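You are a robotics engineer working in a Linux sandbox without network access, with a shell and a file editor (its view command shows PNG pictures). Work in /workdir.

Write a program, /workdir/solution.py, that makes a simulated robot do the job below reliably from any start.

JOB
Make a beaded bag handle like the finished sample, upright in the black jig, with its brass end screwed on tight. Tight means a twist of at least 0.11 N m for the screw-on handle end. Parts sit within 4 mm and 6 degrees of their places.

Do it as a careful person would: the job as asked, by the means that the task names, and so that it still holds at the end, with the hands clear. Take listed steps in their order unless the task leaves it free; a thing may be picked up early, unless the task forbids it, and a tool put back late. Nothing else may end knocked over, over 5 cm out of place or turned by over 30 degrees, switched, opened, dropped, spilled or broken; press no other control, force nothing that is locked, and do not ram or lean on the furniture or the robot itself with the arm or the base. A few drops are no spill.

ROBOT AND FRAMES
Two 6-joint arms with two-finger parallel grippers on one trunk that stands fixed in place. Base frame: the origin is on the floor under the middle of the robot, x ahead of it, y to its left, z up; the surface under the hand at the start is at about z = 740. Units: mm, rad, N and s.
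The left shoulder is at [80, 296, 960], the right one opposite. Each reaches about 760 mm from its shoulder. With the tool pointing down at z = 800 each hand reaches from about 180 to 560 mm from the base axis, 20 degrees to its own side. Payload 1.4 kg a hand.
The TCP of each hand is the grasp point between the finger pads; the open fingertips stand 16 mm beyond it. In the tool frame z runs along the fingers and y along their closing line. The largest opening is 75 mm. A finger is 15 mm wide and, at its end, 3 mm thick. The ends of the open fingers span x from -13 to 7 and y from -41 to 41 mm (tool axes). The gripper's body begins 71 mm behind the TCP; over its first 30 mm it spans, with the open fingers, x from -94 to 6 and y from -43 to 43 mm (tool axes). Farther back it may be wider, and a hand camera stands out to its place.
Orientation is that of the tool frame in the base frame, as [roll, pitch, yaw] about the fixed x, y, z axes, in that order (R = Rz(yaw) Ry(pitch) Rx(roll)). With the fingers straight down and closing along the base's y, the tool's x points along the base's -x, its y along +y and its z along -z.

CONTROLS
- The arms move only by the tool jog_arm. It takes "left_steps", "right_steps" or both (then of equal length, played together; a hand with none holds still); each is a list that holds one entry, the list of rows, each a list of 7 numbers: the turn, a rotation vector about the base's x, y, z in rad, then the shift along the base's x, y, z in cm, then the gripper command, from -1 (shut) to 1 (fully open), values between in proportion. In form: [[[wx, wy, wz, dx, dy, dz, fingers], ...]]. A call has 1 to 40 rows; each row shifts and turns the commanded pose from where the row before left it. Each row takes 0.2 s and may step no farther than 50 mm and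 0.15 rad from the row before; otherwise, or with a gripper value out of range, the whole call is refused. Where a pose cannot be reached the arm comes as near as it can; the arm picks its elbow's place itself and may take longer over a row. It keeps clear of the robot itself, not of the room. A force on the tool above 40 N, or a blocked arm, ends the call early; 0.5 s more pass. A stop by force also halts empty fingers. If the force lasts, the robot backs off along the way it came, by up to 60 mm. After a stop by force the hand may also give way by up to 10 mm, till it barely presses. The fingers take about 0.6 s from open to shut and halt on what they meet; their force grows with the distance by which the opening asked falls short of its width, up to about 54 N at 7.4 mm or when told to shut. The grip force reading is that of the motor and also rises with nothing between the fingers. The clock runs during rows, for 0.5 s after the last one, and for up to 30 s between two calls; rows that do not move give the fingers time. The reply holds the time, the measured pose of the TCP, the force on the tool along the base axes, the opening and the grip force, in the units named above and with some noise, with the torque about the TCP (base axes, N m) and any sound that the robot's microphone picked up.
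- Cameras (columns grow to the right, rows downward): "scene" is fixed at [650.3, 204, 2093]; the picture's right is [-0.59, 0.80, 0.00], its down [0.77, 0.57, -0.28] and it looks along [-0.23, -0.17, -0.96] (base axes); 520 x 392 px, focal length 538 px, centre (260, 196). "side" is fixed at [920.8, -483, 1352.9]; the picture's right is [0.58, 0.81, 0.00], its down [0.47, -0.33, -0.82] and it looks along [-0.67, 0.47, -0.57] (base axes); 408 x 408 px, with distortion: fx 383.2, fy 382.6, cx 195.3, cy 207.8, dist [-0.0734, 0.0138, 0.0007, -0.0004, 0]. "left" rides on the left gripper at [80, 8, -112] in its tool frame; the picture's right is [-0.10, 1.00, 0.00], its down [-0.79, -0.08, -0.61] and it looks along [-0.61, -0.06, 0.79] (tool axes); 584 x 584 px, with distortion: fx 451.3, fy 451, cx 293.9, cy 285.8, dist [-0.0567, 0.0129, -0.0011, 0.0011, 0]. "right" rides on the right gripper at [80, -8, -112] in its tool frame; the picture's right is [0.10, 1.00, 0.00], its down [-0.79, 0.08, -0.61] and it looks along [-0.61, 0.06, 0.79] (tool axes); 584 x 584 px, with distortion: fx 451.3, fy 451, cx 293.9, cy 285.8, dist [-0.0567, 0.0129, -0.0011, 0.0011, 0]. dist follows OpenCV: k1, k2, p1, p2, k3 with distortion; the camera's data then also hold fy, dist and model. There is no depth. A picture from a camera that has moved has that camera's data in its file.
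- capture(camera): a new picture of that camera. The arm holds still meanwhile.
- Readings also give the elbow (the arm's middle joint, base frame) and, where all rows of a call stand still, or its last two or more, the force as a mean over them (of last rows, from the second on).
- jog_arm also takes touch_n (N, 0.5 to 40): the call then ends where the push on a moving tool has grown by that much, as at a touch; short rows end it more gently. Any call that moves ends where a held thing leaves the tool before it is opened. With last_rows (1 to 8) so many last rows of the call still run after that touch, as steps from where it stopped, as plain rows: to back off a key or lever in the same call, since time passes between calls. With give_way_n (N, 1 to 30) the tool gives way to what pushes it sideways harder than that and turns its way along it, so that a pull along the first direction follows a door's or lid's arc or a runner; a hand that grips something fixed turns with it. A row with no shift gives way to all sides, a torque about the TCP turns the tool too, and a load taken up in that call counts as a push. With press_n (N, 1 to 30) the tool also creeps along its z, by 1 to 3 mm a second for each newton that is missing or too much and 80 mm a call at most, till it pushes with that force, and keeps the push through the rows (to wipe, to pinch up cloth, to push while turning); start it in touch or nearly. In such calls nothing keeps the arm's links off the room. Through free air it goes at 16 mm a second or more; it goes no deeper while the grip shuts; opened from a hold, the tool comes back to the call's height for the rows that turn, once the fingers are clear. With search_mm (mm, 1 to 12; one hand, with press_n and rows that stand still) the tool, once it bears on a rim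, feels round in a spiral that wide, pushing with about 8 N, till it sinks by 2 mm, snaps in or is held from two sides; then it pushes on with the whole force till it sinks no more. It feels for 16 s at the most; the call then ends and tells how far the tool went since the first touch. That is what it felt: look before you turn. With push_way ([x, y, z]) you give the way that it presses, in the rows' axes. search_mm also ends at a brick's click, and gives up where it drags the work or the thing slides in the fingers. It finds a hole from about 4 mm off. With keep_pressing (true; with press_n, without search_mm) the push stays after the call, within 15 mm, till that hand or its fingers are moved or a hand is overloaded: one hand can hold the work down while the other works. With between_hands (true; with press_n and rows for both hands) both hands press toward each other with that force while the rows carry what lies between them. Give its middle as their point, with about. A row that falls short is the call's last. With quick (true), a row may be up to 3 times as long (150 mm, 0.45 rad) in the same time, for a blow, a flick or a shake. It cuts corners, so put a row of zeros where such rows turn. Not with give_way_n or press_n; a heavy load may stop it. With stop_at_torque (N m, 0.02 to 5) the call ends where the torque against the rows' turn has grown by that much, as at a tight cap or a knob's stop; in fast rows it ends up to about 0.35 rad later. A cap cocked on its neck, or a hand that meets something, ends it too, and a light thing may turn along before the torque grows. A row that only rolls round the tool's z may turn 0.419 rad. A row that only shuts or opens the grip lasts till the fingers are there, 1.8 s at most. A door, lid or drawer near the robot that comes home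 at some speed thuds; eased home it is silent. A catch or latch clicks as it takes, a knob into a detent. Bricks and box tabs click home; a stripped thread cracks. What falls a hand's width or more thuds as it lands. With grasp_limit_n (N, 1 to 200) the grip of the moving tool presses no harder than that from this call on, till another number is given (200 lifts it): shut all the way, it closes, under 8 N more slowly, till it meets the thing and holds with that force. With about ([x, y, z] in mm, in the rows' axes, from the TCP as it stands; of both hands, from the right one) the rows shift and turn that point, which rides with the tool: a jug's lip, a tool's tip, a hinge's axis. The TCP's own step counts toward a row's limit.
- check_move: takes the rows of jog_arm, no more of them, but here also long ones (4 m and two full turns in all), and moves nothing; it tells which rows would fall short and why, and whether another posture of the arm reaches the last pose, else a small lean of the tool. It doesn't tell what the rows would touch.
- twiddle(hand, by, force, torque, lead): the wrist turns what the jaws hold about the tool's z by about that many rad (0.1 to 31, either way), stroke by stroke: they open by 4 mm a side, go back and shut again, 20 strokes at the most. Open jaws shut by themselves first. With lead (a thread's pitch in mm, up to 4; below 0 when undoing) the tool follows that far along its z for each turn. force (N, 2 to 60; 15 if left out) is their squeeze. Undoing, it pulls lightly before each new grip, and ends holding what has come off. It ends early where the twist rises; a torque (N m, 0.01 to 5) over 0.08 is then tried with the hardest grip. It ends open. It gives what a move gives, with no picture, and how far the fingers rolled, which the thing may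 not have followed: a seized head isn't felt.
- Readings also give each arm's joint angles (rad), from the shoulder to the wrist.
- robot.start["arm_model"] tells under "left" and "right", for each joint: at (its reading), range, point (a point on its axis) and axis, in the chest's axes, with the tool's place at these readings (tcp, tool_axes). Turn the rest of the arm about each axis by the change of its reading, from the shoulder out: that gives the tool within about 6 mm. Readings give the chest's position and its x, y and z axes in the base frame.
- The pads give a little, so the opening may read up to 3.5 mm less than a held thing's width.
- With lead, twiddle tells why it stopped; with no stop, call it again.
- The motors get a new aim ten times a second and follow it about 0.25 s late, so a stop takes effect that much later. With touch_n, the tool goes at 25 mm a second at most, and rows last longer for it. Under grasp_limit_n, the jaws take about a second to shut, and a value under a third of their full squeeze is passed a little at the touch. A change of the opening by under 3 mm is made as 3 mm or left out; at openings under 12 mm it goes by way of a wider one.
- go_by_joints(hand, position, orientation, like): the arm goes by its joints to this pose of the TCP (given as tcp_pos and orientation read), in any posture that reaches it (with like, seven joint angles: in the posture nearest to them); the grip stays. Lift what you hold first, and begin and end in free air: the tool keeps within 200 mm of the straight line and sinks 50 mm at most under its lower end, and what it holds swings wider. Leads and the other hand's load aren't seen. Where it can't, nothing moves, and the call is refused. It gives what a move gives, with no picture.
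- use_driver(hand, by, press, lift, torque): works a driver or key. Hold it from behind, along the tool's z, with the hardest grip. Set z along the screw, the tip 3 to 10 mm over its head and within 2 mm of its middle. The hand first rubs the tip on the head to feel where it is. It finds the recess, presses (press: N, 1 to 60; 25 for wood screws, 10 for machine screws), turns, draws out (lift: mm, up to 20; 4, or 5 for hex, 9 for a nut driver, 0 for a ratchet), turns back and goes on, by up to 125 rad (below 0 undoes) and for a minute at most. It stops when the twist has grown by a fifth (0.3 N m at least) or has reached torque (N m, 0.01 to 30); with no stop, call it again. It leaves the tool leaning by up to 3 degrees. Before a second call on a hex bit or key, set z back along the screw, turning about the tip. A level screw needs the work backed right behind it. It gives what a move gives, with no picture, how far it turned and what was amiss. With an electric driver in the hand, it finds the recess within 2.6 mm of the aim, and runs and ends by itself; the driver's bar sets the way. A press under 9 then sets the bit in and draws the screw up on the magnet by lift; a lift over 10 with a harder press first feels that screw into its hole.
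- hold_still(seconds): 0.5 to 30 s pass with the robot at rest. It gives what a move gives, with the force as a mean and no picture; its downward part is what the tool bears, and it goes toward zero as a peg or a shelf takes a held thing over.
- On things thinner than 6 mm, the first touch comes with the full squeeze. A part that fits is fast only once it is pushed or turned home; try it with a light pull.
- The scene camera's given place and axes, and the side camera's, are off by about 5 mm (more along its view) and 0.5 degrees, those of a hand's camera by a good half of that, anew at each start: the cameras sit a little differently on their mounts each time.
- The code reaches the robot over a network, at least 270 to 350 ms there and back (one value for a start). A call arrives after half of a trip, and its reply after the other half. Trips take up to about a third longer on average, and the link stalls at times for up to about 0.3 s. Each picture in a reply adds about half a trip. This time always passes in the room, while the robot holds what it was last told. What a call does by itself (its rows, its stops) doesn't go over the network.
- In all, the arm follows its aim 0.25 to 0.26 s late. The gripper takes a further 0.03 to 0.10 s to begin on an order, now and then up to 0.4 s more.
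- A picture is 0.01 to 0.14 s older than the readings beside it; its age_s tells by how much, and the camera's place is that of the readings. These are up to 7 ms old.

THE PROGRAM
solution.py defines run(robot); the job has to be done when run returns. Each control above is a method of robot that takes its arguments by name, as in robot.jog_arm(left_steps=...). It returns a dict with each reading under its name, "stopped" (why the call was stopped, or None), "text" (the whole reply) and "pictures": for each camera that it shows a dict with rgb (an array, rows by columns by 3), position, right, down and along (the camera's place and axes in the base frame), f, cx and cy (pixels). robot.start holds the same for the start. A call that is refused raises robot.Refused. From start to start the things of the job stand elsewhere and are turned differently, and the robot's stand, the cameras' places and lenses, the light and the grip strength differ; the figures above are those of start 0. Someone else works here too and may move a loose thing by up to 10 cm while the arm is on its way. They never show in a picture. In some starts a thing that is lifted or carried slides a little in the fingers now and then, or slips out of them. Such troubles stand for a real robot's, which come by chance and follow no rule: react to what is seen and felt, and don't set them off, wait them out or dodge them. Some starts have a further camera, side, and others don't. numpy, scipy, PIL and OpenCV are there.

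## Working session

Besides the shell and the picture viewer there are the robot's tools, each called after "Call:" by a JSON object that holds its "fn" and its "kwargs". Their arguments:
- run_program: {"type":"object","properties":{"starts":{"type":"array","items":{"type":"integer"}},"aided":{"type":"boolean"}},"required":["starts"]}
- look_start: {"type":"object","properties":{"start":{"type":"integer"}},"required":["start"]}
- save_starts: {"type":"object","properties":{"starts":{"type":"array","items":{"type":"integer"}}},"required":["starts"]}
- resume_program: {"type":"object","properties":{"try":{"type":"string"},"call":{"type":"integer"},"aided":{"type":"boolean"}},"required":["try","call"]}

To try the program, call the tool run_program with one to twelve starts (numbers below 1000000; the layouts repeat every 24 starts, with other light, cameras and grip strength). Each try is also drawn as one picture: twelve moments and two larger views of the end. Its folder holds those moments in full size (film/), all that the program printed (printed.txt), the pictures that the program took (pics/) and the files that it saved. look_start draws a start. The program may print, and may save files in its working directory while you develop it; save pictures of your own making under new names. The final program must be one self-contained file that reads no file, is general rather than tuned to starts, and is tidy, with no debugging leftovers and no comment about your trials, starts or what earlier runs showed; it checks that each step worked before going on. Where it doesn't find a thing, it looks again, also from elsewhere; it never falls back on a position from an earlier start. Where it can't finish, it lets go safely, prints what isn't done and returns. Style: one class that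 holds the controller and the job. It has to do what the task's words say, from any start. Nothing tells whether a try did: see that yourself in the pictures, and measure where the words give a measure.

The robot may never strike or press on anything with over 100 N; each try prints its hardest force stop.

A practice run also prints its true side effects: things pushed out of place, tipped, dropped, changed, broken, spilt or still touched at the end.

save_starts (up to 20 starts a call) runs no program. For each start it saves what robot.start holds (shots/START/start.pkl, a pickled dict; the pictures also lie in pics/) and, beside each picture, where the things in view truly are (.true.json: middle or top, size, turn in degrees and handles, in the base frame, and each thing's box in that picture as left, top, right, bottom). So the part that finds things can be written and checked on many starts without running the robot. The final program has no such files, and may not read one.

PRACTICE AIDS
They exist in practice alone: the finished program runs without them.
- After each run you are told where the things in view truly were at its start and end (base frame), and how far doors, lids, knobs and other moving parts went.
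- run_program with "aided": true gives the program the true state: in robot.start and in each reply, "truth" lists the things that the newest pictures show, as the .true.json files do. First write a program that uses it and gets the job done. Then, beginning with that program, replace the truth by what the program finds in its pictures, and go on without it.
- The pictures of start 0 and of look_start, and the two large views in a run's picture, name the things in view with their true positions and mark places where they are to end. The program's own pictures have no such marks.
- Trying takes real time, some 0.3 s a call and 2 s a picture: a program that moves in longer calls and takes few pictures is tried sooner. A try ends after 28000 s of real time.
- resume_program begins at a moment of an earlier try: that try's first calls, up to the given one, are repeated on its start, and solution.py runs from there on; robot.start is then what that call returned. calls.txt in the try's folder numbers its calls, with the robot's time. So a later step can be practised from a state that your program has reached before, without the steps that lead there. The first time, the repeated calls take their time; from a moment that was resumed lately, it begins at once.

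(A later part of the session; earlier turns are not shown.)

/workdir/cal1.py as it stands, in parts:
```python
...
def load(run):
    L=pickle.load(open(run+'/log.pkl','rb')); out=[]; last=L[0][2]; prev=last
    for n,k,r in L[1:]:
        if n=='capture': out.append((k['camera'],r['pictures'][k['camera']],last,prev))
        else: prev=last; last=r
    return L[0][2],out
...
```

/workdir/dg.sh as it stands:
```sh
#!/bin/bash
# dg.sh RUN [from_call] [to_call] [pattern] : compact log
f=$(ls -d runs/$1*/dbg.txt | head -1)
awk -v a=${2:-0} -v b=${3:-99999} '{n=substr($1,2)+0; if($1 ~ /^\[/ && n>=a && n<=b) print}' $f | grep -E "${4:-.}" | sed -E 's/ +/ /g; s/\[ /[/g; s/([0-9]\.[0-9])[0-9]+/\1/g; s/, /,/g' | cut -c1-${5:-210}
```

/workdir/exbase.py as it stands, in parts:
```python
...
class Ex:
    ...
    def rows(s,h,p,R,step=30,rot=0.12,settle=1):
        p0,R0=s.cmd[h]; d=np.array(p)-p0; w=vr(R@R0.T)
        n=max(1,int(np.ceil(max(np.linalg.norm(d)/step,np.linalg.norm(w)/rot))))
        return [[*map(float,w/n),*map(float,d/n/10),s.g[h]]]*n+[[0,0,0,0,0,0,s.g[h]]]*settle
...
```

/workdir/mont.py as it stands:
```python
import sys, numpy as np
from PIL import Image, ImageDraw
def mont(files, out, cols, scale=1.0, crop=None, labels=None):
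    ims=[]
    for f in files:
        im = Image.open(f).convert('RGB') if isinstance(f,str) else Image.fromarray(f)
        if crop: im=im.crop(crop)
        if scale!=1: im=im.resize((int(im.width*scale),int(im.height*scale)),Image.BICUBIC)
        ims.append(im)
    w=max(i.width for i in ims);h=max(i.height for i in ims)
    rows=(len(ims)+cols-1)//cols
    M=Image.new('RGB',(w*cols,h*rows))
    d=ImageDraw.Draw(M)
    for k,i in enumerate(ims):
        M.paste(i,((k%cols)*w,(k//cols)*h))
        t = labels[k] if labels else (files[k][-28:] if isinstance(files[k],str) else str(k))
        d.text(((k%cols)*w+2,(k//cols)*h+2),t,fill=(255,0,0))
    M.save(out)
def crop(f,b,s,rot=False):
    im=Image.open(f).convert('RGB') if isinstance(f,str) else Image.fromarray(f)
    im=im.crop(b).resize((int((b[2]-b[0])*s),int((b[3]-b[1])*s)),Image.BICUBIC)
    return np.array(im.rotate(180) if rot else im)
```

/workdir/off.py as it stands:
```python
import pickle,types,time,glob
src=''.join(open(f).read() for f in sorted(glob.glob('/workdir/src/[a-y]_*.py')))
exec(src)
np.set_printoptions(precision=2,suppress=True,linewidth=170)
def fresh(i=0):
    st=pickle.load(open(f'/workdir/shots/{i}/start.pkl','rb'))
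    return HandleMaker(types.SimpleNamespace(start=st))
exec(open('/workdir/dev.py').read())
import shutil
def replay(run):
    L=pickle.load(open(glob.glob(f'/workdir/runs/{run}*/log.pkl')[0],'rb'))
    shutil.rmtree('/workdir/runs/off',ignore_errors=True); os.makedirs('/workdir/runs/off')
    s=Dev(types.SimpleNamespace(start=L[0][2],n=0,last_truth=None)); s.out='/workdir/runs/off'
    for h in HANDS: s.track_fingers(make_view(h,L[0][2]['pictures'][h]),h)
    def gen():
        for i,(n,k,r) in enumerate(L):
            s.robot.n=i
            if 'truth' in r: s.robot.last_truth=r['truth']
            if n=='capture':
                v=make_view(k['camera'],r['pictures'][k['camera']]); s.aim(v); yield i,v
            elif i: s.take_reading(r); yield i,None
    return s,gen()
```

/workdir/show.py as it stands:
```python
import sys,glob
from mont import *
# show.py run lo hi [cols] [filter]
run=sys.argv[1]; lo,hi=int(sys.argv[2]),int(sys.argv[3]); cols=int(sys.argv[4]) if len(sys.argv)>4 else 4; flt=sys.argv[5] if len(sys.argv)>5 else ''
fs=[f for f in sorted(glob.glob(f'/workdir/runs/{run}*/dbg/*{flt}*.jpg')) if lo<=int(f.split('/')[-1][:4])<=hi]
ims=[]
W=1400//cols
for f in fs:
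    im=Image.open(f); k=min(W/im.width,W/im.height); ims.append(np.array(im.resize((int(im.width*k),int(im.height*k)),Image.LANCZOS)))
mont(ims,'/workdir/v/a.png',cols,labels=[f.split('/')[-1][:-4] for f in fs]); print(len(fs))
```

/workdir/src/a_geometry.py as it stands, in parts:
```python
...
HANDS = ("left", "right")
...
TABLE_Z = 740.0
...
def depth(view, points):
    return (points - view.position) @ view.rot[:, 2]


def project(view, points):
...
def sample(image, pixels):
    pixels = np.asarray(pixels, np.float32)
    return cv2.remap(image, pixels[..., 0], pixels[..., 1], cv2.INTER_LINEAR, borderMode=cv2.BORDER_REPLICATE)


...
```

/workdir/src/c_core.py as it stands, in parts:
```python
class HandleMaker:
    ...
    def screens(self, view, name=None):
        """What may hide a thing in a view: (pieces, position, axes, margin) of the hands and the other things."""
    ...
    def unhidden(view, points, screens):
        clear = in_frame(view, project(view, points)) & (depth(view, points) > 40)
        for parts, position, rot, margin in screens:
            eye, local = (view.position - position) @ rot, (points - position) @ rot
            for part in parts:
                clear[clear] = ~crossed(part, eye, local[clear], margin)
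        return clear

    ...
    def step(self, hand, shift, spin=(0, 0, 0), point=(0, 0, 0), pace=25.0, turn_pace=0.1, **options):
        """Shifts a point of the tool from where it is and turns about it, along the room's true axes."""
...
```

Call:
{"fn": "run_program", "kwargs": {"starts": [27,28,29,30,43,47], "aided": true}}

```text
start 27: the program ran to its end; ended at 789 s after 470 calls; force stops 0; side effects: handle end is still touched; picture: runs/025_start27/film.png
truly, at the start (base frame, mm): handle rod middle [355.0, -190.0, 766.0], turned 179.0 degrees; small round bead middle [496.0, 244.0, 759.0], turned -97.0 degrees; drum bead middle [450.0, 360.0, 757.0], turned -97.0 degrees; round bead middle [548.0, 182.0, 760.0], turned -97.0 degrees; barrel bead middle [429.0, 197.0, 760.0], turned -97.0 degrees; large round bead middle [562.0, 291.0, 763.0], turned -97.0 degrees; barrel bead middle [509.0, 353.0, 760.0], turned -97.0 degrees; round bead middle [443.0, 306.0, 760.0], turned -97.0 degrees; drum bead middle [489.0, 189.0, 757.0], turned -97.0 degrees; small round bead middle [569.0, 345.0, 759.0], turned -97.0 degrees; screw-on handle end middle [617.0, -140.0, 759.0], turned -63.0 degrees; rod rest middle [355.0, -183.0, 755.0], turned -91.0 degrees; disc bead middle [436.0, 251.0, 755.0], turned -97.0 degrees; bicone bead middle [503.0, 298.0, 760.0], turned -97.0 degrees; bead board middle [499.0, 271.0, 748.0], turned -97.0 degrees
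truly, at the end (base frame, mm): handle rod middle [550.0, -1.0, 859.0], turned 88.0 degrees; small round bead middle [550.0, 0.0, 793.0], turned -126.0 degrees; drum bead middle [550.0, -1.0, 930.0], turned -141.0 degrees; round bead middle [550.0, 0.0, 827.0], turned -116.0 degrees; barrel bead middle [550.0, -1.0, 847.0], turned -99.0 degrees; large round bead middle [550.0, -1.0, 869.0], turned -130.0 degrees; barrel bead middle [550.0, -1.0, 892.0], turned -142.0 degrees; round bead middle [550.0, -1.0, 912.0], turned -131.0 degrees; drum bead middle [550.0, 0.0, 809.0], turned -128.0 degrees; small round bead middle [550.0, -1.0, 946.0], turned -147.0 degrees; screw-on handle end middle [550.0, -1.0, 979.0], turned 168.0 degrees; disc bead middle [436.0, 251.0, 755.0], turned -97.0 degrees; bicone bead middle [502.0, 298.0, 760.0], turned -97.0 degrees; bead board middle [498.0, 271.0, 748.0], turned -97.0 degrees; sample handle middle [810.0, -130.0, 874.0], turned -90.0 degrees; rod rest middle [354.0, -183.0, 755.0], turned -91.0 degrees
ok

start 28: the program ran to its end; ended at 848 s after 470 calls; force stops 0; side effects: handle end is still touched; picture: runs/025_start28/film.png
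truly, at the start (base frame, mm): handle rod middle [490.0, -232.0, 766.0], turned -160.0 degrees; small round bead middle [498.0, 196.0, 759.0], turned -78.0 degrees; drum bead middle [416.0, 291.0, 757.0], turned -78.0 degrees; round bead middle [568.0, 155.0, 760.0], turned -78.0 degrees; barrel bead middle [451.0, 130.0, 760.0], turned -78.0 degrees; large round bead middle [545.0, 263.0, 763.0], turned -78.0 degrees; barrel bead middle [475.0, 304.0, 760.0], turned -78.0 degrees; round bead middle [428.0, 237.0, 760.0], turned -78.0 degrees; drum bead middle [509.0, 142.0, 757.0], turned -78.0 degrees; small round bead middle [533.0, 316.0, 759.0], turned -78.0 degrees; screw-on handle end middle [497.0, -87.0, 759.0], turned -104.0 degrees; rod rest middle [487.0, -225.0, 755.0], turned -70.0 degrees; disc bead middle [439.0, 184.0, 755.0], turned -78.0 degrees; bicone bead middle [486.0, 250.0, 760.0], turned -78.0 degrees; bead board middle [492.0, 223.0, 748.0], turned -78.0 degrees
truly, at the end (base frame, mm): handle rod middle [550.0, -1.0, 859.0], turned 88.0 degrees; small round bead middle [550.0, -1.0, 793.0], turned -101.0 degrees; drum bead middle [550.0, -1.0, 930.0], turned -108.0 degrees; round bead middle [550.0, -1.0, 827.0], turned -103.0 degrees; barrel bead middle [550.0, -1.0, 847.0], turned -89.0 degrees; large round bead middle [551.0, -1.0, 869.0], turned -110.0 degrees; barrel bead middle [550.0, -1.0, 892.0], turned -111.0 degrees; round bead middle [551.0, -1.0, 912.0], turned -101.0 degrees; drum bead middle [550.0, -1.0, 809.0], turned -91.0 degrees; small round bead middle [550.0, -1.0, 946.0], turned -101.0 degrees; screw-on handle end middle [550.0, -1.0, 979.0], turned 168.0 degrees; disc bead middle [439.0, 183.0, 755.0],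 turned -78.0 degrees; bicone bead middle [486.0, 250.0, 760.0], turned -78.0 degrees; bead board middle [492.0, 223.0, 748.0], turned -78.0 degrees; sample handle middle [810.0, -130.0, 874.0], turned -90.0 degrees; rod rest middle [487.0, -225.0, 755.0], turned -70.0 degrees
ok

start 29: the program ran to its end; ended at 834 s after 472 calls; force stops 0; side effects: handle end is still touched; picture: runs/025_start29/film.png
truly, at the start (base frame, mm): handle rod middle [472.0, -183.0, 766.0], turned -165.0 degrees; small round bead middle [470.0, 173.0, 759.0], turned -73.0 degrees; drum bead middle [381.0, 261.0, 757.0], turned -73.0 degrees; round bead middle [543.0, 137.0, 760.0], turned -73.0 degrees; barrel bead middle [428.0, 103.0, 760.0], turned -73.0 degrees; large round bead middle [512.0, 243.0, 763.0], turned -73.0 degrees; barrel bead middle [439.0, 278.0, 760.0], turned -73.0 degrees; round bead middle [397.0, 208.0, 760.0], turned -73.0 degrees; drum bead middle [486.0, 120.0, 757.0], turned -73.0 degrees; small round bead middle [496.0, 295.0, 759.0], turned -73.0 degrees; screw-on handle end middle [692.0, -172.0, 759.0], turned -85.0 degrees; disc bead middle [413.0, 156.0, 755.0], turned -73.0 degrees; bicone bead middle [454.0, 226.0, 760.0], turned -73.0 degrees; bead board middle [462.0, 199.0, 748.0], turned -73.0 degrees; rod rest middle [470.0, -176.0, 755.0], turned -75.0 degrees
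truly, at the end (base frame, mm): handle rod middle [551.0, 0.0, 859.0], turned 91.0 degrees; small round bead middle [550.0, -1.0, 793.0], turned -82.0 degrees; drum bead middle [551.0, 0.0, 930.0], turned -96.0 degrees; round bead middle [550.0, -1.0, 827.0], turned -84.0 degrees; barrel bead middle [551.0, 0.0, 847.0], turned -76.0 degrees; large round bead middle [551.0, 0.0, 869.0], turned -98.0 degrees; barrel bead middle [551.0, 0.0, 892.0], turned -103.0 degrees; round bead middle [551.0, 0.0, 912.0], turned -86.0 degrees; drum bead middle [551.0, -1.0, 809.0], turned -82.0 degrees; small round bead middle [551.0, 0.0, 946.0], turned -100.0 degrees; screw-on handle end middle [552.0, 1.0, 980.0], turned -41.0 degrees; disc bead middle [412.0, 156.0, 755.0], turned -73.0 degrees; bicone bead middle [454.0, 226.0, 760.0], turned -73.0 degrees; bead board middle [462.0, 199.0, 748.0], turned -73.0 degrees; rod rest middle [470.0, -176.0, 755.0], turned -75.0 degrees; sample handle middle [810.0, -130.0, 874.0], turned -90.0 degrees
Refused: row 13 steps farther than a row can; nothing moved

start 30: the program ran to its end; ended at 768 s after 445 calls; force stops 0; side effects: handle end is still touched; picture: runs/025_start30/film.png
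truly, at the start (base frame, mm): handle rod middle [436.0, -269.0, 766.0], turned 170.0 degrees; small round bead middle [429.0, 140.0, 759.0], turned -55.0 degrees; drum bead middle [317.0, 195.0, 757.0], turned -55.0 degrees; round bead middle [510.0, 130.0, 760.0], turned -55.0 degrees; barrel bead middle [412.0, 61.0, 760.0], turned -55.0 degrees; large round bead middle [446.0, 220.0, 763.0], turned -55.0 degrees; barrel bead middle [365.0, 230.0, 760.0], turned -55.0 degrees; round bead middle [348.0, 150.0, 760.0], turned -55.0 degrees; drum bead middle [461.0, 95.0, 757.0], turned -55.0 degrees; small round bead middle [414.0, 265.0, 759.0], turned -55.0 degrees; screw-on handle end middle [544.0, -252.0, 759.0], turned -102.0 degrees; bicone bead middle [397.0, 185.0, 760.0], turned -55.0 degrees; disc bead middle [380.0, 105.0, 755.0], turned -55.0 degrees; bead board middle [413.0, 163.0, 748.0], turned -55.0 degrees; rod rest middle [437.0, -262.0, 755.0], turned -100.0 degrees
truly, at the end (base frame, mm): handle rod middle [550.0, -1.0, 859.0], turned 88.0 degrees; small round bead middle [550.0, -1.0, 793.0], turned -67.0 degrees; drum bead middle [549.0, -1.0, 930.0], turned -66.0 degrees; round bead middle [550.0, -1.0, 827.0], turned -68.0 degrees; barrel bead middle [550.0, -1.0, 847.0], turned -58.0 degrees; large round bead middle [550.0, 0.0, 869.0], turned -81.0 degrees; barrel bead middle [549.0, -1.0, 892.0], turned -78.0 degrees; round bead middle [549.0, -1.0, 912.0], turned -56.0 degrees; drum bead middle [550.0, -1.0, 809.0], turned -58.0 degrees; small round bead middle [549.0, -1.0, 946.0], turned -99.0 degrees; screw-on handle end middle [549.0, -1.0, 979.0], turned 168.0 degrees; bicone bead middle [397.0, 185.0, 760.0], turned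 -55.0 degrees; bead board middle [413.0, 163.0, 748.0], turned -55.0 degrees; disc bead middle [380.0, 105.0, 755.0], turned -55.0 degrees; sample handle middle [810.0, -130.0, 874.0], turned -90.0 degrees; rod rest middle [437.0, -262.0, 755.0], turned -100.0 degrees
ok

start 43: the program ran to its end; ended at 783 s after 461 calls; force stops 0; side effects: handle end is still touched; picture: runs/025_start43/film.png
truly, at the start (base frame, mm): handle rod middle [413.0, -289.0, 766.0], turned -140.0 degrees; small round bead middle [421.0, 213.0, 759.0], turned -115.0 degrees; drum bead middle [415.0, 338.0, 757.0], turned -115.0 degrees; round bead middle [452.0, 137.0, 760.0], turned -115.0 degrees; barrel bead middle [344.0, 189.0, 760.0], turned -115.0 degrees; large round bead middle [499.0, 237.0, 763.0], turned -115.0 degrees; barrel bead middle [469.0, 312.0, 760.0], turned -115.0 degrees; round bead middle [391.0, 288.0, 760.0], turned -115.0 degrees; drum bead middle [398.0, 163.0, 757.0], turned -115.0 degrees; small round bead middle [523.0, 286.0, 759.0], turned -115.0 degrees; screw-on handle end middle [662.0, -126.0, 759.0], turned -122.0 degrees; rod rest middle [408.0, -284.0, 755.0], turned -50.0 degrees; disc bead middle [367.0, 239.0, 755.0], turned -115.0 degrees; bicone bead middle [445.0, 263.0, 760.0], turned -115.0 degrees; bead board middle [433.0, 238.0, 748.0], turned -115.0 degrees
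truly, at the end (base frame, mm): handle rod middle [550.0, 0.0, 859.0], turned 89.0 degrees; small round bead middle [550.0, 0.0, 793.0], turned -145.0 degrees; drum bead middle [549.0, 0.0, 809.0], turned -156.0 degrees; round bead middle [550.0, -1.0, 827.0], turned -124.0 degrees; barrel bead middle [550.0, -1.0, 847.0], turned -124.0 degrees; large round bead middle [550.0, 0.0, 869.0], turned -148.0 degrees; barrel bead middle [550.0, 0.0, 892.0], turned -147.0 degrees; round bead middle [550.0, 0.0, 912.0], turned -148.0 degrees; drum bead middle [549.0, 0.0, 930.0], turned -127.0 degrees; small round bead middle [550.0, 0.0, 946.0], turned -147.0 degrees; screw-on handle end middle [549.0, 0.0, 979.0], turned 78.0 degrees; bicone bead middle [445.0, 263.0, 760.0], turned -115.0 degrees; disc bead middle [367.0, 239.0, 755.0], turned -115.0 degrees; bead board middle [433.0, 238.0, 748.0], turned -115.0 degrees; sample handle middle [810.0, -130.0, 874.0], turned -90.0 degrees; rod rest middle [407.0, -284.0, 755.0], turned -50.0 degrees
ok

start 47: the program ran to its end; ended at 377 s after 233 calls; force stops 0; side effects: handle rod is still touched; picture: runs/025_start47/film.png
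truly, at the start (base frame, mm): handle rod middle [597.0, -324.0, 766.0], turned 144.0 degrees; small round bead middle [484.0, 246.0, 759.0], turned -124.0 degrees; drum bead middle [495.0, 371.0, 757.0], turned -124.0 degrees; round bead middle [503.0, 167.0, 760.0], turned -124.0 degrees; barrel bead middle [403.0, 234.0, 760.0], turned -124.0 degrees; large round bead middle [564.0, 259.0, 763.0], turned -124.0 degrees; barrel bead middle [545.0, 338.0, 760.0], turned -124.0 degrees; round bead middle [464.0, 325.0, 760.0], turned -124.0 degrees; drum bead middle [453.0, 200.0, 757.0], turned -124.0 degrees; small round bead middle [595.0, 305.0, 759.0], turned -124.0 degrees; screw-on handle end middle [733.0, -99.0, 759.0], turned -70.0 degrees; disc bead middle [434.0, 279.0, 755.0], turned -124.0 degrees; bicone bead middle [514.0, 292.0, 760.0], turned -124.0 degrees; bead board middle [499.0, 269.0, 748.0], turned -124.0 degrees
truly, at the end (base frame, mm): handle rod middle [549.0, 2.0, 872.0], turned 89.0 degrees; small round bead middle [484.0, 246.0, 759.0], turned -124.0 degrees; drum bead middle [495.0, 371.0, 757.0], turned -124.0 degrees; round bead middle [503.0, 167.0, 760.0], turned -124.0 degrees; barrel bead middle [403.0, 234.0, 760.0], turned -124.0 degrees; large round bead middle [564.0, 259.0, 763.0], turned -124.0 degrees; barrel bead middle [545.0, 338.0, 760.0], turned -124.0 degrees; round bead middle [464.0, 325.0, 760.0], turned -124.0 degrees; drum bead middle [453.0, 200.0, 757.0], turned -124.0 degrees; small round bead middle [595.0, 305.0, 759.0], turned -124.0 degrees; screw-on handle end middle [733.0, -99.0, 759.0], turned -70.0 degrees; bead board middle [499.0, 269.0, 748.0], turned -124.0 degrees; bicone bead middle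 [514.0, 292.0, 760.0], turned -124.0 degrees; disc bead middle [434.0, 279.0, 755.0], turned -124.0 degrees; sample handle middle [810.0, -130.0, 874.0], turned -90.0 degrees; rod rest middle [600.0, -318.0, 755.0], turned -126.0 degrees
<run_path>.Setback: the rod does not go down into the jig
```

```bash
cd /workdir; for s in 27 28 29 30 43 47; do echo == $s $(stat -c %y runs/025_start$s/solution.py runs/025_start$s/dbg.txt | cut -c12-19); ./dg.sh 025_start$s 0 999 'SETB|heard|stopped|out of reach' 170 | head -12; done; grep -c . runs/025_start29/dbg.txt; tail -22 runs/025_start29/dbg.txt | cut -c1-200 | grep -v '\^\^'
```

```text
== 27 06:36:05 06:52:30
[76] SETBACK the rod went past its place
== 28 06:36:07 06:53:29
[235] SETBACK the orange bead 1 is not where it was
== 29 06:35:50 06:52:33
[82] SETBACK the rod went past its place
[152] jog left n=3 [0. 0. 0.] -> [546.0 0.3 888.2] pitch 45.0 head -31.4 F [0.0,1.1,-0.6] T [-0.0,0.0,0.0] w 37.6 0.0 heard=thud
== 30 06:35:50 06:51:53
== 43 06:35:49 06:52:28
== 47 06:35:51 06:43:54
[38] SETBACK the rod is not where it was
[80] SETBACK the rod does not go in
[125] SETBACK the rod does not go down into the jig
[163] SETBACK the rod does not go down into the jig
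[195] SETBACK the rod does not go down into the jig
[230] SETBACK the rod does not go down into the jig
922
  File "solution.py", line 1153, in turn_end
    halt = self.step(hand, -degrees / 90 * UP, -degrees * DEG * UP, self.in_tool("end", np.zeros(3)), turn_pace=0.1, **options)
  File "solution.py", line 769, in step
    return self.follow(hand, path, **options)
  File "solution.py", line 709, in follow
    return self.jog(hand, steps + [STILL], **options)
  File "solution.py", line 1264, in jog
    r=super().jog(hand,steps,**o); p,R,_=s.hand_pose(hand); d=s.reading
  File "solution.py", line 677, in jog
    self.take_reading(self.robot.jog_arm(**{hand + "_steps": [rows[first:first + 40]]}, **options))
  File "solution.py", line 1221, in f
    r=getattr(s._r,name)(**k); s.log.append((name,k,r)); s.n+=1
Refused: row 13 steps farther than a row can; nothing moved
```

```bash
cd /workdir && for s in 27 28 29 30 43 47; do echo == $s; grep GAUGE runs/025_start$s/dbg.txt | python3 -c "
import sys,re
last=None;o=[]
for l in sys.stdin:
    name=re.search(r'GAUGE (.*?) est',l).group(1); v=[float(x) for x in re.search(r'in tool \[(.*)\]',l).group(1).split()]
    t=re.findall(r'tilt (\S+)',l)
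    if name!=last: o.append([name[:3],v,t,0])
    o[-1][3]+=1
    last=name
print('; '.join('%s %s t%s n%d'%(a,','.join('%.0f'%x for x in v),'/'.join(t),n) for a,v,t,n in o))
"; done; ./dg.sh 025_start28 226 236 'jog|orange|SETB' 190;  ./dg.sh 025_start47 31 39 'jog|rod|SETB' 190
```

```text
== 27
rod -0,0,-0 t1/1 n18; bro 1,0,-3 t3/2 n5; tea 2,0,-2 t0/0 n4; whi 2,0,-1 t0/1 n4; pin -1,0,-1 t1/1 n4; ora 2,0,-2 t4/1 n6; pin 0,0,0 t1/1 n6; whi 1,0,0 t1/0 n4; tea 1,0,-0 t1/0 n5; bro 4,0,-2 t5/2 n6; end 1,0,-1 t0/0 n5
== 28
rod -0,0,0 t2/2 n5; bro 3,0,-3 t4/2 n8; tea 2,0,-0 t1/1 n4; whi 1,0,-0 t3/0 n5; pin 1,0,-0 t2/1 n8; ora 3,0,-2 t3/1 n6; pin -1,0,-0 t0/0 n4; whi -1,0,0 t1/1 n6; tea 1,0,1 t0/0 n5; bro 1,0,-1 t5/2 n6; end -1,0,-2 t1/1 n5
== 29
rod -0,0,-1 t1/1 n19; bro 1,-0,-3 t4/2 n6; tea 2,-0,-1 t1/1 n4; whi 0,0,-1 t1/1 n7; pin -1,-0,-0 t0/0 n4; ora 1,-0,-1 t5/1 n4; pin -1,-0,-1 t1/1 n5; whi -0,0,-0 t0/1 n4; tea -0,-0,0 t0/0 n5; bro 4,-0,-3 t4/2 n5; end -4,0,-3 t2/1 n6
== 30
rod 2,0,-2 t1/1 n8; bro 1,0,-2 t4/2 n6; tea 2,-0,-1 t1/1 n4; whi -0,0,-0 t1/1 n4; pin 0,0,-0 t0/0 n4; ora 0,0,-2 t5/1 n8; pin -0,-0,-1 t1/0 n5; whi -1,0,-1 t2/3 n8; tea 1,0,-0 t0/0 n4; bro 1,0,-2 t5/3 n4; end -1,0,-0 t1/1 n5
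== 43
rod 3,-0,3 t0/1 n6; bro 2,0,-3 t5/3 n7; tea 3,0,-2 t1/1 n4; whi 1,0,-2 t1/1 n8; pin -0,-0,-1 t0/0 n6; ora 2,0,-1 t3/1 n6; pin 0,0,-1 t1/1 n4; whi 2,0,-0 t0/1 n7; tea 1,0,-0 t1/1 n4; bro 2,0,-2 t4/1 n5; end 4,0,2 t1/1 n8
== 47
rod -0,0,2 t1/1 n50
[226] jog left n=3 [0. 0. 0.] -> [492.8 33.7 905.3] pitch 47.1 head -31.7 F [1.2,-0.3,-0.2] T [0.0,0.0,0.0] w 75.0 0.2 
[227] jog left n=14 [-20.3 193.5 -5.5 ] -> [478.8 229.6 896.2] pitch 90.4 head 20.6 F [-6.1,1.1,-0.9] T [0.0,-0.0,-0.0] w 75.0 0.0 
[228] track left orange bead 1 0.6 (0.6 n=133) px [0.1 -0.2] pos [544.4 262.2 763.3] d [-0.3 -0.0 0.2] z [0.8 -0.2] yaw 0.2
[229] jog left n=12 [-0.4 63.2 4.2] -> [478.2 292.5 901.7] pitch 89.5 head -29.4 F [-0.1,-0.1,0.0] T [0.0,0.0,0.0] w 75.0 0.1 
[230] track left orange bead 1 0.5 (0.5 n=133) px [0.2 0.0] pos [544.6 262.3 763.1] d [0.1 0.0 -0.2] z [0.6 -0.0] yaw 0.0
[230] GRIP orange bead 1 left pitch 47 lean 0 cost -72 t 0.1
[231] jog left n=3 [0. 0. 0.] -> [477.9 292.5 899.4] pitch 89.6 head -29.5 F [1.6,-0.7,0.7] T [0.0,0.0,-0.0] w 47.1 0.0 
[232] jog left n=12 [65.0 -31.9 -79.9] -> [538.4 264.3 826.5 ] pitch 47.9 head 0.1 F [0.4,-0.7,-0.3] T [0.0,0.0,-0.0] w 47.1 0.0 
[233] track left orange bead 1 0.7 (0.7 n=204) px [2.0 -2.9] pos [544.5 262.3 763.2] d [-0.0 0.1 0.0] z [1.0 0.0] yaw 0.5
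[234] jog left n=6 [-3.0 -1.0 -36.1] -> [536.9 262.9 795.9 ] pitch 47.8 head 0.0 F [0.0,0.4,1.0] T [0.0,-0.0,-0.0] w 47.1 0.2 {'touch_n': 15} 
[235] track left orange bead 1 0.0 (0.3 n=209) px [0. 0.] pos [544.5 262.3 763.2] d [0. 0. 0.] z [1.0 0.0] yaw 0.5
[235] SETBACK the orange bead 1 is not where it was
[31] FETCH rod
[32] jog right n=13 [-119.6 -182.1 -2.1 ] -> [505.8 -368.5 899.5] pitch 89.9 head 19.8 F [-1.7,0.3,-1.0] T [-0.0,-0.0,-0.0] w 74.9 0.2 
[33] track right rod 0.7 (0.7 n=274) px [0.3 -2.1] pos [534.5 -412.2 766.3] d [-0.7 -0. 0.6] z [33.3 46.5] yaw -175.3
[34] jog right n=12 [-2.4 72.1 -5.3] -> [503.2 -299.3 891.1] pitch 81.7 head -30.8 F [1.2,-0.1,0.2] T [0.0,0.0,0.0] w 74.9 0.1 
[35] track right rod 0.7 (0.7 n=252) px [1.4 1.6] pos [534.9 -412.3 766.1] d [0.3 -0.0 -0.2] z [33.2 46.6] yaw 68.4
[35] GRIP rod right pitch 5 lean -10 cost -12 t 0.2
[36] jog right n=3 [0. 0. 0.] -> [502.7 -299.0 892.3] pitch 81.8 head -31.3 F [-1.4,-0.2,0.4] T [0.0,-0.0,0.0] w 23.1 0.1 
[37] jog right n=17 [73.8 -49.5 -68.6] -> [577.6 -349.3 828.0] pitch 95.0 head 54.9 F [-1.3,-0.2,0.5] T [0.0,-0.0,-0.0] w 23.1 0.1 
[38] track right rod 0.0 (0.6 n=335) px [0. 0.] pos [534.9 -412.3 766.1] d [0. 0. 0.] z [33.2 46.6] yaw 68.4
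[38] SETBACK the rod is not where it was
[39] TRUTH setback handle rod [597,-324,766] t90 y144; small round [484,246,759] t0 y-124; drum bead [495,371,757] t0 y-124; round bead [503,167,760] t0 y-124; barrel bead [403,234,760] t0 y
```

```bash
cd /workdir && ./dg.sh 025_start47 64 126 'jog|GAUGE|SETB' 200 | sed 's/ T \[[^]]*\]//; s/ w .*{/ {/' | head -60
```

```text
[65] GAUGE rod est [2.1 -2.5 918.0] tilt 1 true [2. -1. 918.] tilt 1 in tool [-0.3 0.2 1.8]
[66] jog right n=2 [-1.7 3.4 -21.1 ] -> [539.4 2.4 871.6] pitch 5.6 head -16.8 F [-0.9,-2.0,-0.3] w 4.0 55.3 
[68] GAUGE rod est [-1.5 -0.6 902.4] tilt 0 true [-2. 1. 903.] tilt 0 in tool [-0.4 0.2 2.2]
[69] jog right n=2 [2.7 -0.8 -12.5] -> [540.7 3.2 857.9] pitch 5.6 head -16.8 F [-1.4,-0.6,0.2] w 4.0 56.0 
[71] GAUGE rod est [-0.3 0.6 887.7] tilt 0 true [-1. 3. 888.] tilt 0 in tool [-0.4 0.2 2.3]
[72] jog right n=9 [-0.0 -0.0 -16.3] -> [541.7 3.0 850.5] pitch 4.9 head -17.3 F [-3.4,-1.6,1.3] {'touch_n': 14} 
[74] GAUGE rod est [0.3 -0.0 881.1] tilt 0 true [0. 3. 882.] tilt 0 in tool [-0.4 0.2 2.3]
[75] jog right n=7 [-0.0 -0.0 -9.7] -> [542.3 2.1 849.8] pitch 4.2 head -18.3 F [-3.7,-1.7,3.7] {'touch_n': 14} 
[77] GAUGE rod est [0.1 -1.5 880.7 ] tilt 1 true [-1. 3. 882.] tilt 1 in tool [-0.4 0.1 2.0]
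[78] jog right n=7 [0.0 0.0 -8.4 ] -> [543.2 1.3 849.7] pitch 3.5 head -19.1 F [-3.9,-2.1,6.0] {'touch_n': 14} 
[80] GAUGE rod est [0.7 -0.8 881.7] tilt 1 true [0. 2. 882.] tilt 1 in tool [-0.2 0.1 1.1]
[80] SETBACK the rod does not go in
[82] jog left n=3 [0. 0. 0.] -> [505.4 169.1 881.7] pitch 42.0 head -77.5 F [-0.9,0.2,-0.2] w 74.9 0.0 
[83] jog right n=6 [-0.3 -0.3 35.3 ] -> [539.8 3.5 856.2] pitch 5.8 head -16.8 F [-0.7,-0.4,-1.0] w 3.6 55.8 
[84] jog right n=2 [2.8 -1.7 34.6 ] -> [542.8 3.9 893.5] pitch 5.0 head -15.1 F [0.8,0.8,-1.0] w 3.6 55.7 
[86] GAUGE rod est [1.5 2.1 923.1] tilt 2 true [2. 2. 923.] tilt 2 in tool [-0.2 0.3 0.5]
[87] jog right n=6 [-0.6 0.0 -26.9] -> [543.6 0.5 870.1] pitch 3.4 head -26.1 F [-0.9,-1.5,-0.3] w 4.0 55.8 
[89] GAUGE rod est [1.3 -2.0 901.5] tilt 1 true [1. -2. 901.] tilt 0 in tool [-0.3 0.1 -0.2]
[90] jog right n=2 [-1.1 1.9 -11.6] -> [542.7 3.8 858.2] pitch 2.7 head -28.2 F [-0.3,-3.4,0.5] w 4.0 56.4 
[92] GAUGE rod est [-0.3 1.3 889.4] tilt 0 true [0. 1. 889.] tilt 1 in tool [-0.2 0.1 -0.7]
[93] jog right n=2 [0.6 -2.9 -1.9] -> [543.4 4.5 857.8] pitch 2.8 head -27.9 F [0.4,-0.2,0.5] w 4.0 56.3 
[95] GAUGE rod est [-0.0 1.9 888.7 ] tilt 0 true [0. 2. 888.] tilt 1 in tool [-0.2 0.1 -0.8]
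[96] jog right n=2 [1. -0.3 8.1 ] -> [542.6 2.8 858.1] pitch 2.7 head -27.8 F [1.6,1.3,-0.9] w 4.0 56.2 
[98] GAUGE rod est [-1.0 0.4 889.0] tilt 0 true [-1. 0. 888.] tilt 1 in tool [-0.1 0.1 -1.0]
[99] jog right n=2 [0.5 -0.1 -7.1 ] -> [543.5 2.6 856.6] pitch 2.9 head -27.9 F [-1.6,0.1,-1.4] w 4.0 56.4 
[101] GAUGE rod est [-0.1 0.3 887.4 ] tilt 1 true [0. 0. 887.] tilt 1 in tool [-0.1 0.1 -1.0]
[102] jog right n=2 [0.5 0.6 -0. ] -> [544.3 3.3 857.5] pitch 2.8 head -27.8 F [-1.0,-0.4,-0.2] w 4.0 56.8 
[104] GAUGE rod est [0.6 0.9 888.4] tilt 0 true [1. 1. 888.] tilt 1 in tool [-0.1 0.1 -1.1 ]
[105] jog right n=9 [0.1 0.1 -16.5] -> [544.3 2.3 849.9 ] pitch 2.5 head -28.6 F [-2.9,-0.9,2.2] {'touch_n': 14} 
[107] GAUGE rod est [0.0 -0.0 881.2] tilt 0 true [0. 0. 881.] tilt 1 in tool [-0.0 0.0 -1.8]
[108] jog right n=7 [0.0 0.0 -8.9] -> [545.0 1.3 849.6] pitch 2.1 head -29.6 F [-3.6,-2.4,3.9] {'touch_n': 14} 
[110] GAUGE rod est [-0.2 -1.5 880.6] tilt 1 true [0. -1. 881.] tilt 0 in tool [-0.1 0.0 -1.8]
[111] jog right n=7 [0.0 0.0 -8.4] -> [544.7 2.3 835.7] pitch 2.6 head -28.6 F [-4.1,-3.1,4.6] {'touch_n': 14} 
[113] GAUGE rod est [1.9 0.0 866.8] tilt 1 true [1. 1. 867.] tilt 1 in tool [-0.1 0.1 -1.1 ]
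[114] jog right n=7 [-0.0 -0.0 -10.8] -> [546.4 3.0 835.4] pitch 2.3 head -28.9 F [-4.7,-4.3,9.1] {'touch_n': 12} 
[116] GAUGE rod est [2.6 0.9 866.7] tilt 2 true [2. 3. 867.] tilt 2 in tool [-0.0 0.1 -1.8]
[117] jog right n=7 [-0.0 -0.0 -10.8] -> [547.0 3.9 835.7] pitch 2.0 head -29.2 F [-6.8,-5.0,13.0] {'touch_n': 12} 
[119] GAUGE rod est [3.2 2.3 867.2] tilt 3 true [2. 5. 868.] tilt 3 in tool [-0.0 0.1 -1.6]
[120] jog right n=7 [-0.0 -0.0 -11.3] -> [547.2 4.7 835.8] pitch 1.8 head -29.7 F [-7.2,-6.0,16.2] {'touch_n': 12} 
[122] GAUGE rod est [3.7 3.9 867.5] tilt 4 true [3. 7. 868.] tilt 4 in tool [-0.0 0.1 -1.6]
[123] jog right n=7 [-0.0 -0.0 -11.8] -> [547.3 5.9 836.0] pitch 1.4 head -30.0 F [-9.3,-7.0,20.1] {'touch_n': 12} 
[125] GAUGE rod est [4.2 5.2 868.0] tilt 5 true [3. 9. 869.] tilt 5 in tool [-0.1 0.1 -1.2]
[125] SETBACK the rod does not go down into the jig
```

```bash
cd /workdir && cat > t6.py <<'E'
import pickle,sys,glob,re,numpy as np
run=sys.argv[1]; lo,hi=int(sys.argv[2]),int(sys.argv[3])
f=glob.glob(f'runs/{run}*/log.pkl')[0]; L=pickle.load(open(f,'rb'))
D={}
for l in open(f.replace('log.pkl','dbg.txt')):
    m=re.match(r'\[(\d+)\]\s+track left rod (\S+).*pos (\[.*?\]).* z (\[.*?\]) yaw (\S+)',l)
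    if m: D[int(m[1])]=m.groups()[1:]
for i in range(lo,min(hi,len(L))):
    if i in D:
        t=[t for t in L[i][2]['truth'] if t['name']=='handle rod'][0]
        print(i,t['centre'],t['yaw'],t['tilt'],'| est',re.sub(' +',' ',' '.join(D[i])))
E
python3 t6.py 025_start47 68 126; echo; python3 t6.py 025_start27 60 80; echo;  python3 t6.py 025_start29 66 84; python3 show.py 025_start47 104 113 4 rod
```

```text
68 [548.0, 1.0, 903.0] 102.0 0 | est 0.69 [549.32 -0.39 795.52] [-0.05 -0.13] 0.1
71 [549.0, 3.0, 888.0] 102.0 0 | est 0.67 [550.1 -0.01 780.69] [0.15 0.42] 0.5
74 [550.0, 3.0, 882.0] 102.0 0 | est 0.75 [552.41 0.21 774.12] [-0.4 -0.02] -0.1
77 [549.0, 3.0, 882.0] 101.0 1 | est 0.75 [552.45 -0.7 773.66] [-0.68 -0.34] -0.9
80 [550.0, 2.0, 882.0] 100.0 1 | est 0.75 [551.94 1.34 774.71] [-0.16 -1.13] -2.4
86 [552.0, 2.0, 923.0] 104.0 2 | est 0.80 [549.64 3.87 816.21] [ 1.36 -0.91] 11.2
89 [551.0, -2.0, 901.0] 93.0 0 | est 0.88 [550.93 -1.36 794.48] [ 0.01 -0.56] 2.0
92 [550.0, 1.0, 889.0] 91.0 1 | est 0.85 [550.15 0.49 782.44] [-0.19 0.25] 0.2
95 [550.0, 2.0, 888.0] 91.0 1 | est 0.83 [550.23 1.26 781.69] [-0.06 0.15] 0.8
98 [549.0, 0.0, 888.0] 91.0 1 | est 0.83 [549.12 -0.71 781.96] [-0.01 0.39] 0.9
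101 [550.0, 0.0, 887.0] 91.0 1 | est 0.80 [549.54 -1.14 780.36] [0.25 0.58] 0.9
104 [551.0, 1.0, 888.0] 91.0 1 | est 0.83 [550.7 -0.36 781.46] [0.06 0.45] 1.0
107 [550.0, 0.0, 881.0] 90.0 1 | est 0.82 [550.8 -1.03 774.21] [-0.32 0.3 ] 0.5
110 [550.0, -1.0, 881.0] 90.0 0 | est 0.87 [550.88 -1.91 773.93] [-0.54 -0.11] -0.1
113 [551.0, 1.0, 867.0] 91.0 1 | est 0.90 [550.08 -1.24 759.88] [1.05 0.41] 0.9
116 [552.0, 3.0, 867.0] 91.0 2 | est 0.91 [550.71 -2.36 759.73] [1.14 1.54] 0.6
119 [552.0, 5.0, 868.0] 90.0 3 | est 0.86 [550.73 -2.73 760.27] [1.48 2.54] -0.3
122 [553.0, 7.0, 868.0] 90.0 4 | est 0.97 [550.82 -3.24 760.68] [1.71 3.67] -0.1
125 [553.0, 9.0, 869.0] 90.0 5 | est 0.94 [550.89 -3.52 761.37] [2.01 4.52] -0.9

61 [549.0, -2.0, 892.0] 90.0 0 | est 0.95 [548.43 -0.44 785.48] [0.13 0.18] 0.0
64 [550.0, -1.0, 891.0] 90.0 1 | est 0.94 [548.35 0.13 785.1 ] [0.33 0.5 ] 0.2
67 [551.0, -1.0, 890.0] 90.0 1 | est 0.93 [549.3 0.68 784.12] [0.31 0.45] 0.3
70 [552.0, -2.0, 890.0] 90.0 1 | est 0.93 [550.33 -0.65 783.35] [0.35 0.41] 0.2
73 [551.0, -1.0, 882.0] 90.0 1 | est 0.89 [551.6 -2.84 775.17] [-0.15 0.86] -0.0
76 [553.0, -1.0, 882.0] 91.0 1 | est 0.91 [551.66 -3.06 774.89] [0.63 1.11] -0.1

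67 [550.0, -1.0, 890.0] 91.0 0 | est 0.92 [549.09 -0.89 783.82] [0.01 0.53] 0.4
70 [550.0, -1.0, 890.0] 91.0 1 | est 0.91 [548.55 -0.17 783.72] [0.34 0.53] 0.5
73 [551.0, 0.0, 890.0] 91.0 0 | est 0.92 [550.09 0.84 784.2 ] [0.19 0.42] 0.6
76 [551.0, 0.0, 890.0] 91.0 0 | est 0.91 [550.06 1. 784.49] [0.21 0.36] 0.6
79 [551.0, -1.0, 891.0] 90.0 0 | est 0.93 [550.52 0.12 784.8 ] [0.13 0.36] 0.6
82 [550.0, -2.0, 881.0] 90.0 1 | est 0.89 [550.86 -3.19 773.87] [-0.39 0.65] -0.1
7
```

View /workdir/v/a.png

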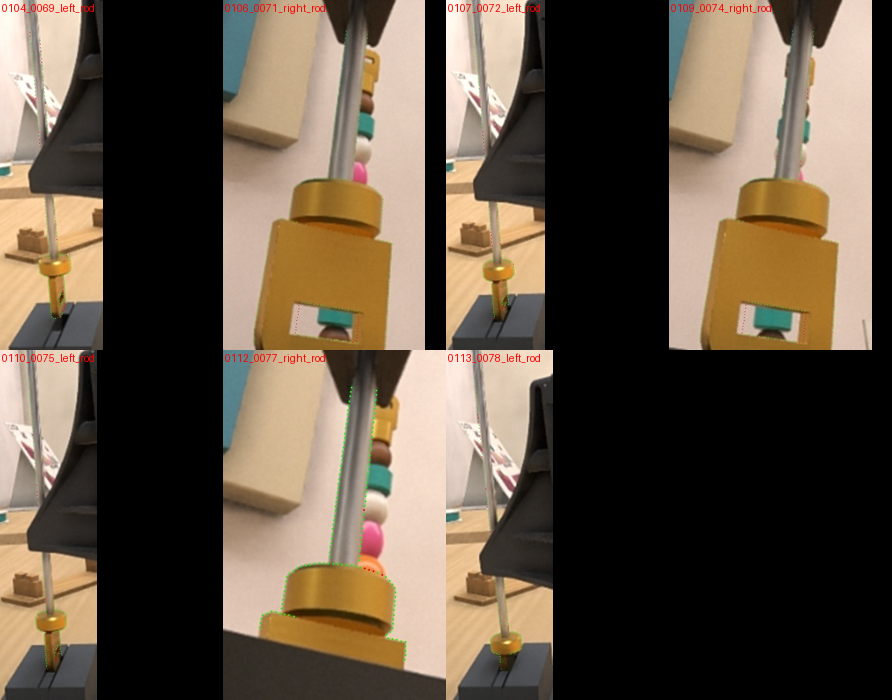

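```bash
cd /workdir && cat > sh2.py <<'E'
import sys,glob
from mont import *
# sh2.py cols  run:call:filter ...
cols=int(sys.argv[1]); fs=[]
for a in sys.argv[2:]:
    run,c,flt=a.split(':'); lo,hi=(c.split('-')*2)[:2] if '-' in c else (c,c)
    fs+=[f for f in sorted(glob.glob(f'/workdir/runs/{run}*/dbg/*{flt}*.jpg')) if int(lo)<=int(f.split('/')[-1][:4])<=int(hi)]
W=min(1400//cols,480); ims=[]
for f in fs:
    im=Image.open(f); k=min(W/im.width,W/im.height); ims.append(np.array(im.resize((int(im.width*k),int(im.height*k)),Image.LANCZOS)))
mont(ims,'/workdir/v/a.png',cols,labels=[f.split('/')[-3][4:]+' '+f.split('/')[-1][:-4] for f in fs]); print(len(fs))
E
python3 sh2.py 3 025_start28:228-235:orange 025_start47:35-38:rod
```

```text
6
```

View /workdir/v/a.png

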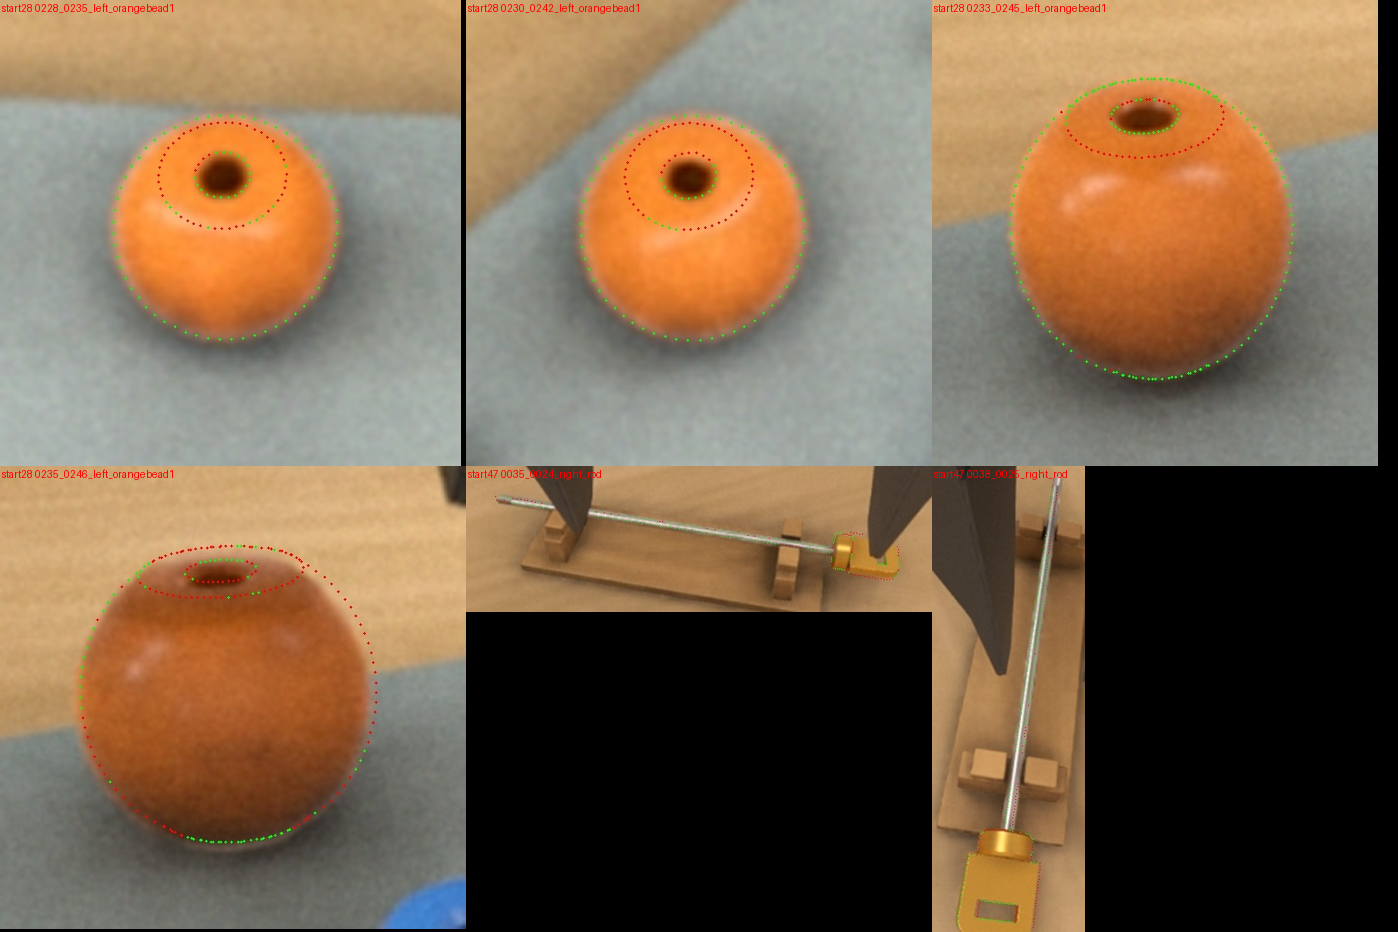

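```bash
cd /workdir
cat > c1.py <<'E'
exec(open('off.py').read())
import json
TN={'brown':'small round bead','teal':'drum bead','white':'round bead','pink':'barrel bead','orange':'large round bead','yellow':'disc bead','blue':'bicone bead','end':'screw-on handle end'}
NT={v:k for k,v in TN.items()}
# table chroma per view through runs
for run in ('025_start27','025_start28','025_start29','025_start43'):
    s,gen=replay(run); rows={h:[] for h in HANDS}
    grid=np.array([[x,y,TABLE_Z] for x in np.arange(300,850,12.) for y in np.arange(-500,500,12.)])
    for i,v in gen:
        if v is None or v.name not in HANDS or i%3: continue
        ok=s.unhidden(v,grid,s.screens(v))
        if ok.sum()<100: continue
        c=sample(v.light,project(v,grid[ok])[None])[0]; m=np.median(c,0)
        rows[v.name].append([np.log(m[0]/m[1]),np.log(m[2]/m[1]),m[1]])
    for h in HANDS:
        a=np.array(rows[h]); print(run,h,len(a),'pct10/50/90',*[np.percentile(a[:,k],[10,50,90]) for k in range(3)])
E
python3 c1.py
```

```text
025_start27 left 41 pct10/50/90 [0.2 0.3 0.3] [-0.62 -0.6  -0.5 ] [0.32 0.35 0.39]
025_start27 right 41 pct10/50/90 [0.3  0.33 0.37] [-0.7  -0.67 -0.65] [0.25 0.29 0.32]
025_start28 left 45 pct10/50/90 [0.41 0.49 0.5 ] [-0.81 -0.8  -0.68] [0.4  0.46 0.55]
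025_start28 right 27 pct10/50/90 [0.48 0.5  0.57] [-0.86 -0.78 -0.76] [0.35 0.45 0.53]
025_start29 left 40 pct10/50/90 [0.33 0.45 0.46] [-0.8  -0.78 -0.64] [0.45 0.53 0.62]
025_start29 right 41 pct10/50/90 [0.49 0.51 0.56] [-0.86 -0.78 -0.75] [0.29 0.34 0.41]
025_start43 left 37 pct10/50/90 [0.38 0.49 0.49] [-0.83 -0.81 -0.67] [0.29 0.35 0.38]
025_start43 right 30 pct10/50/90 [0.39 0.4  0.43] [-0.76 -0.71 -0.68] [0.28 0.33 0.38]
```

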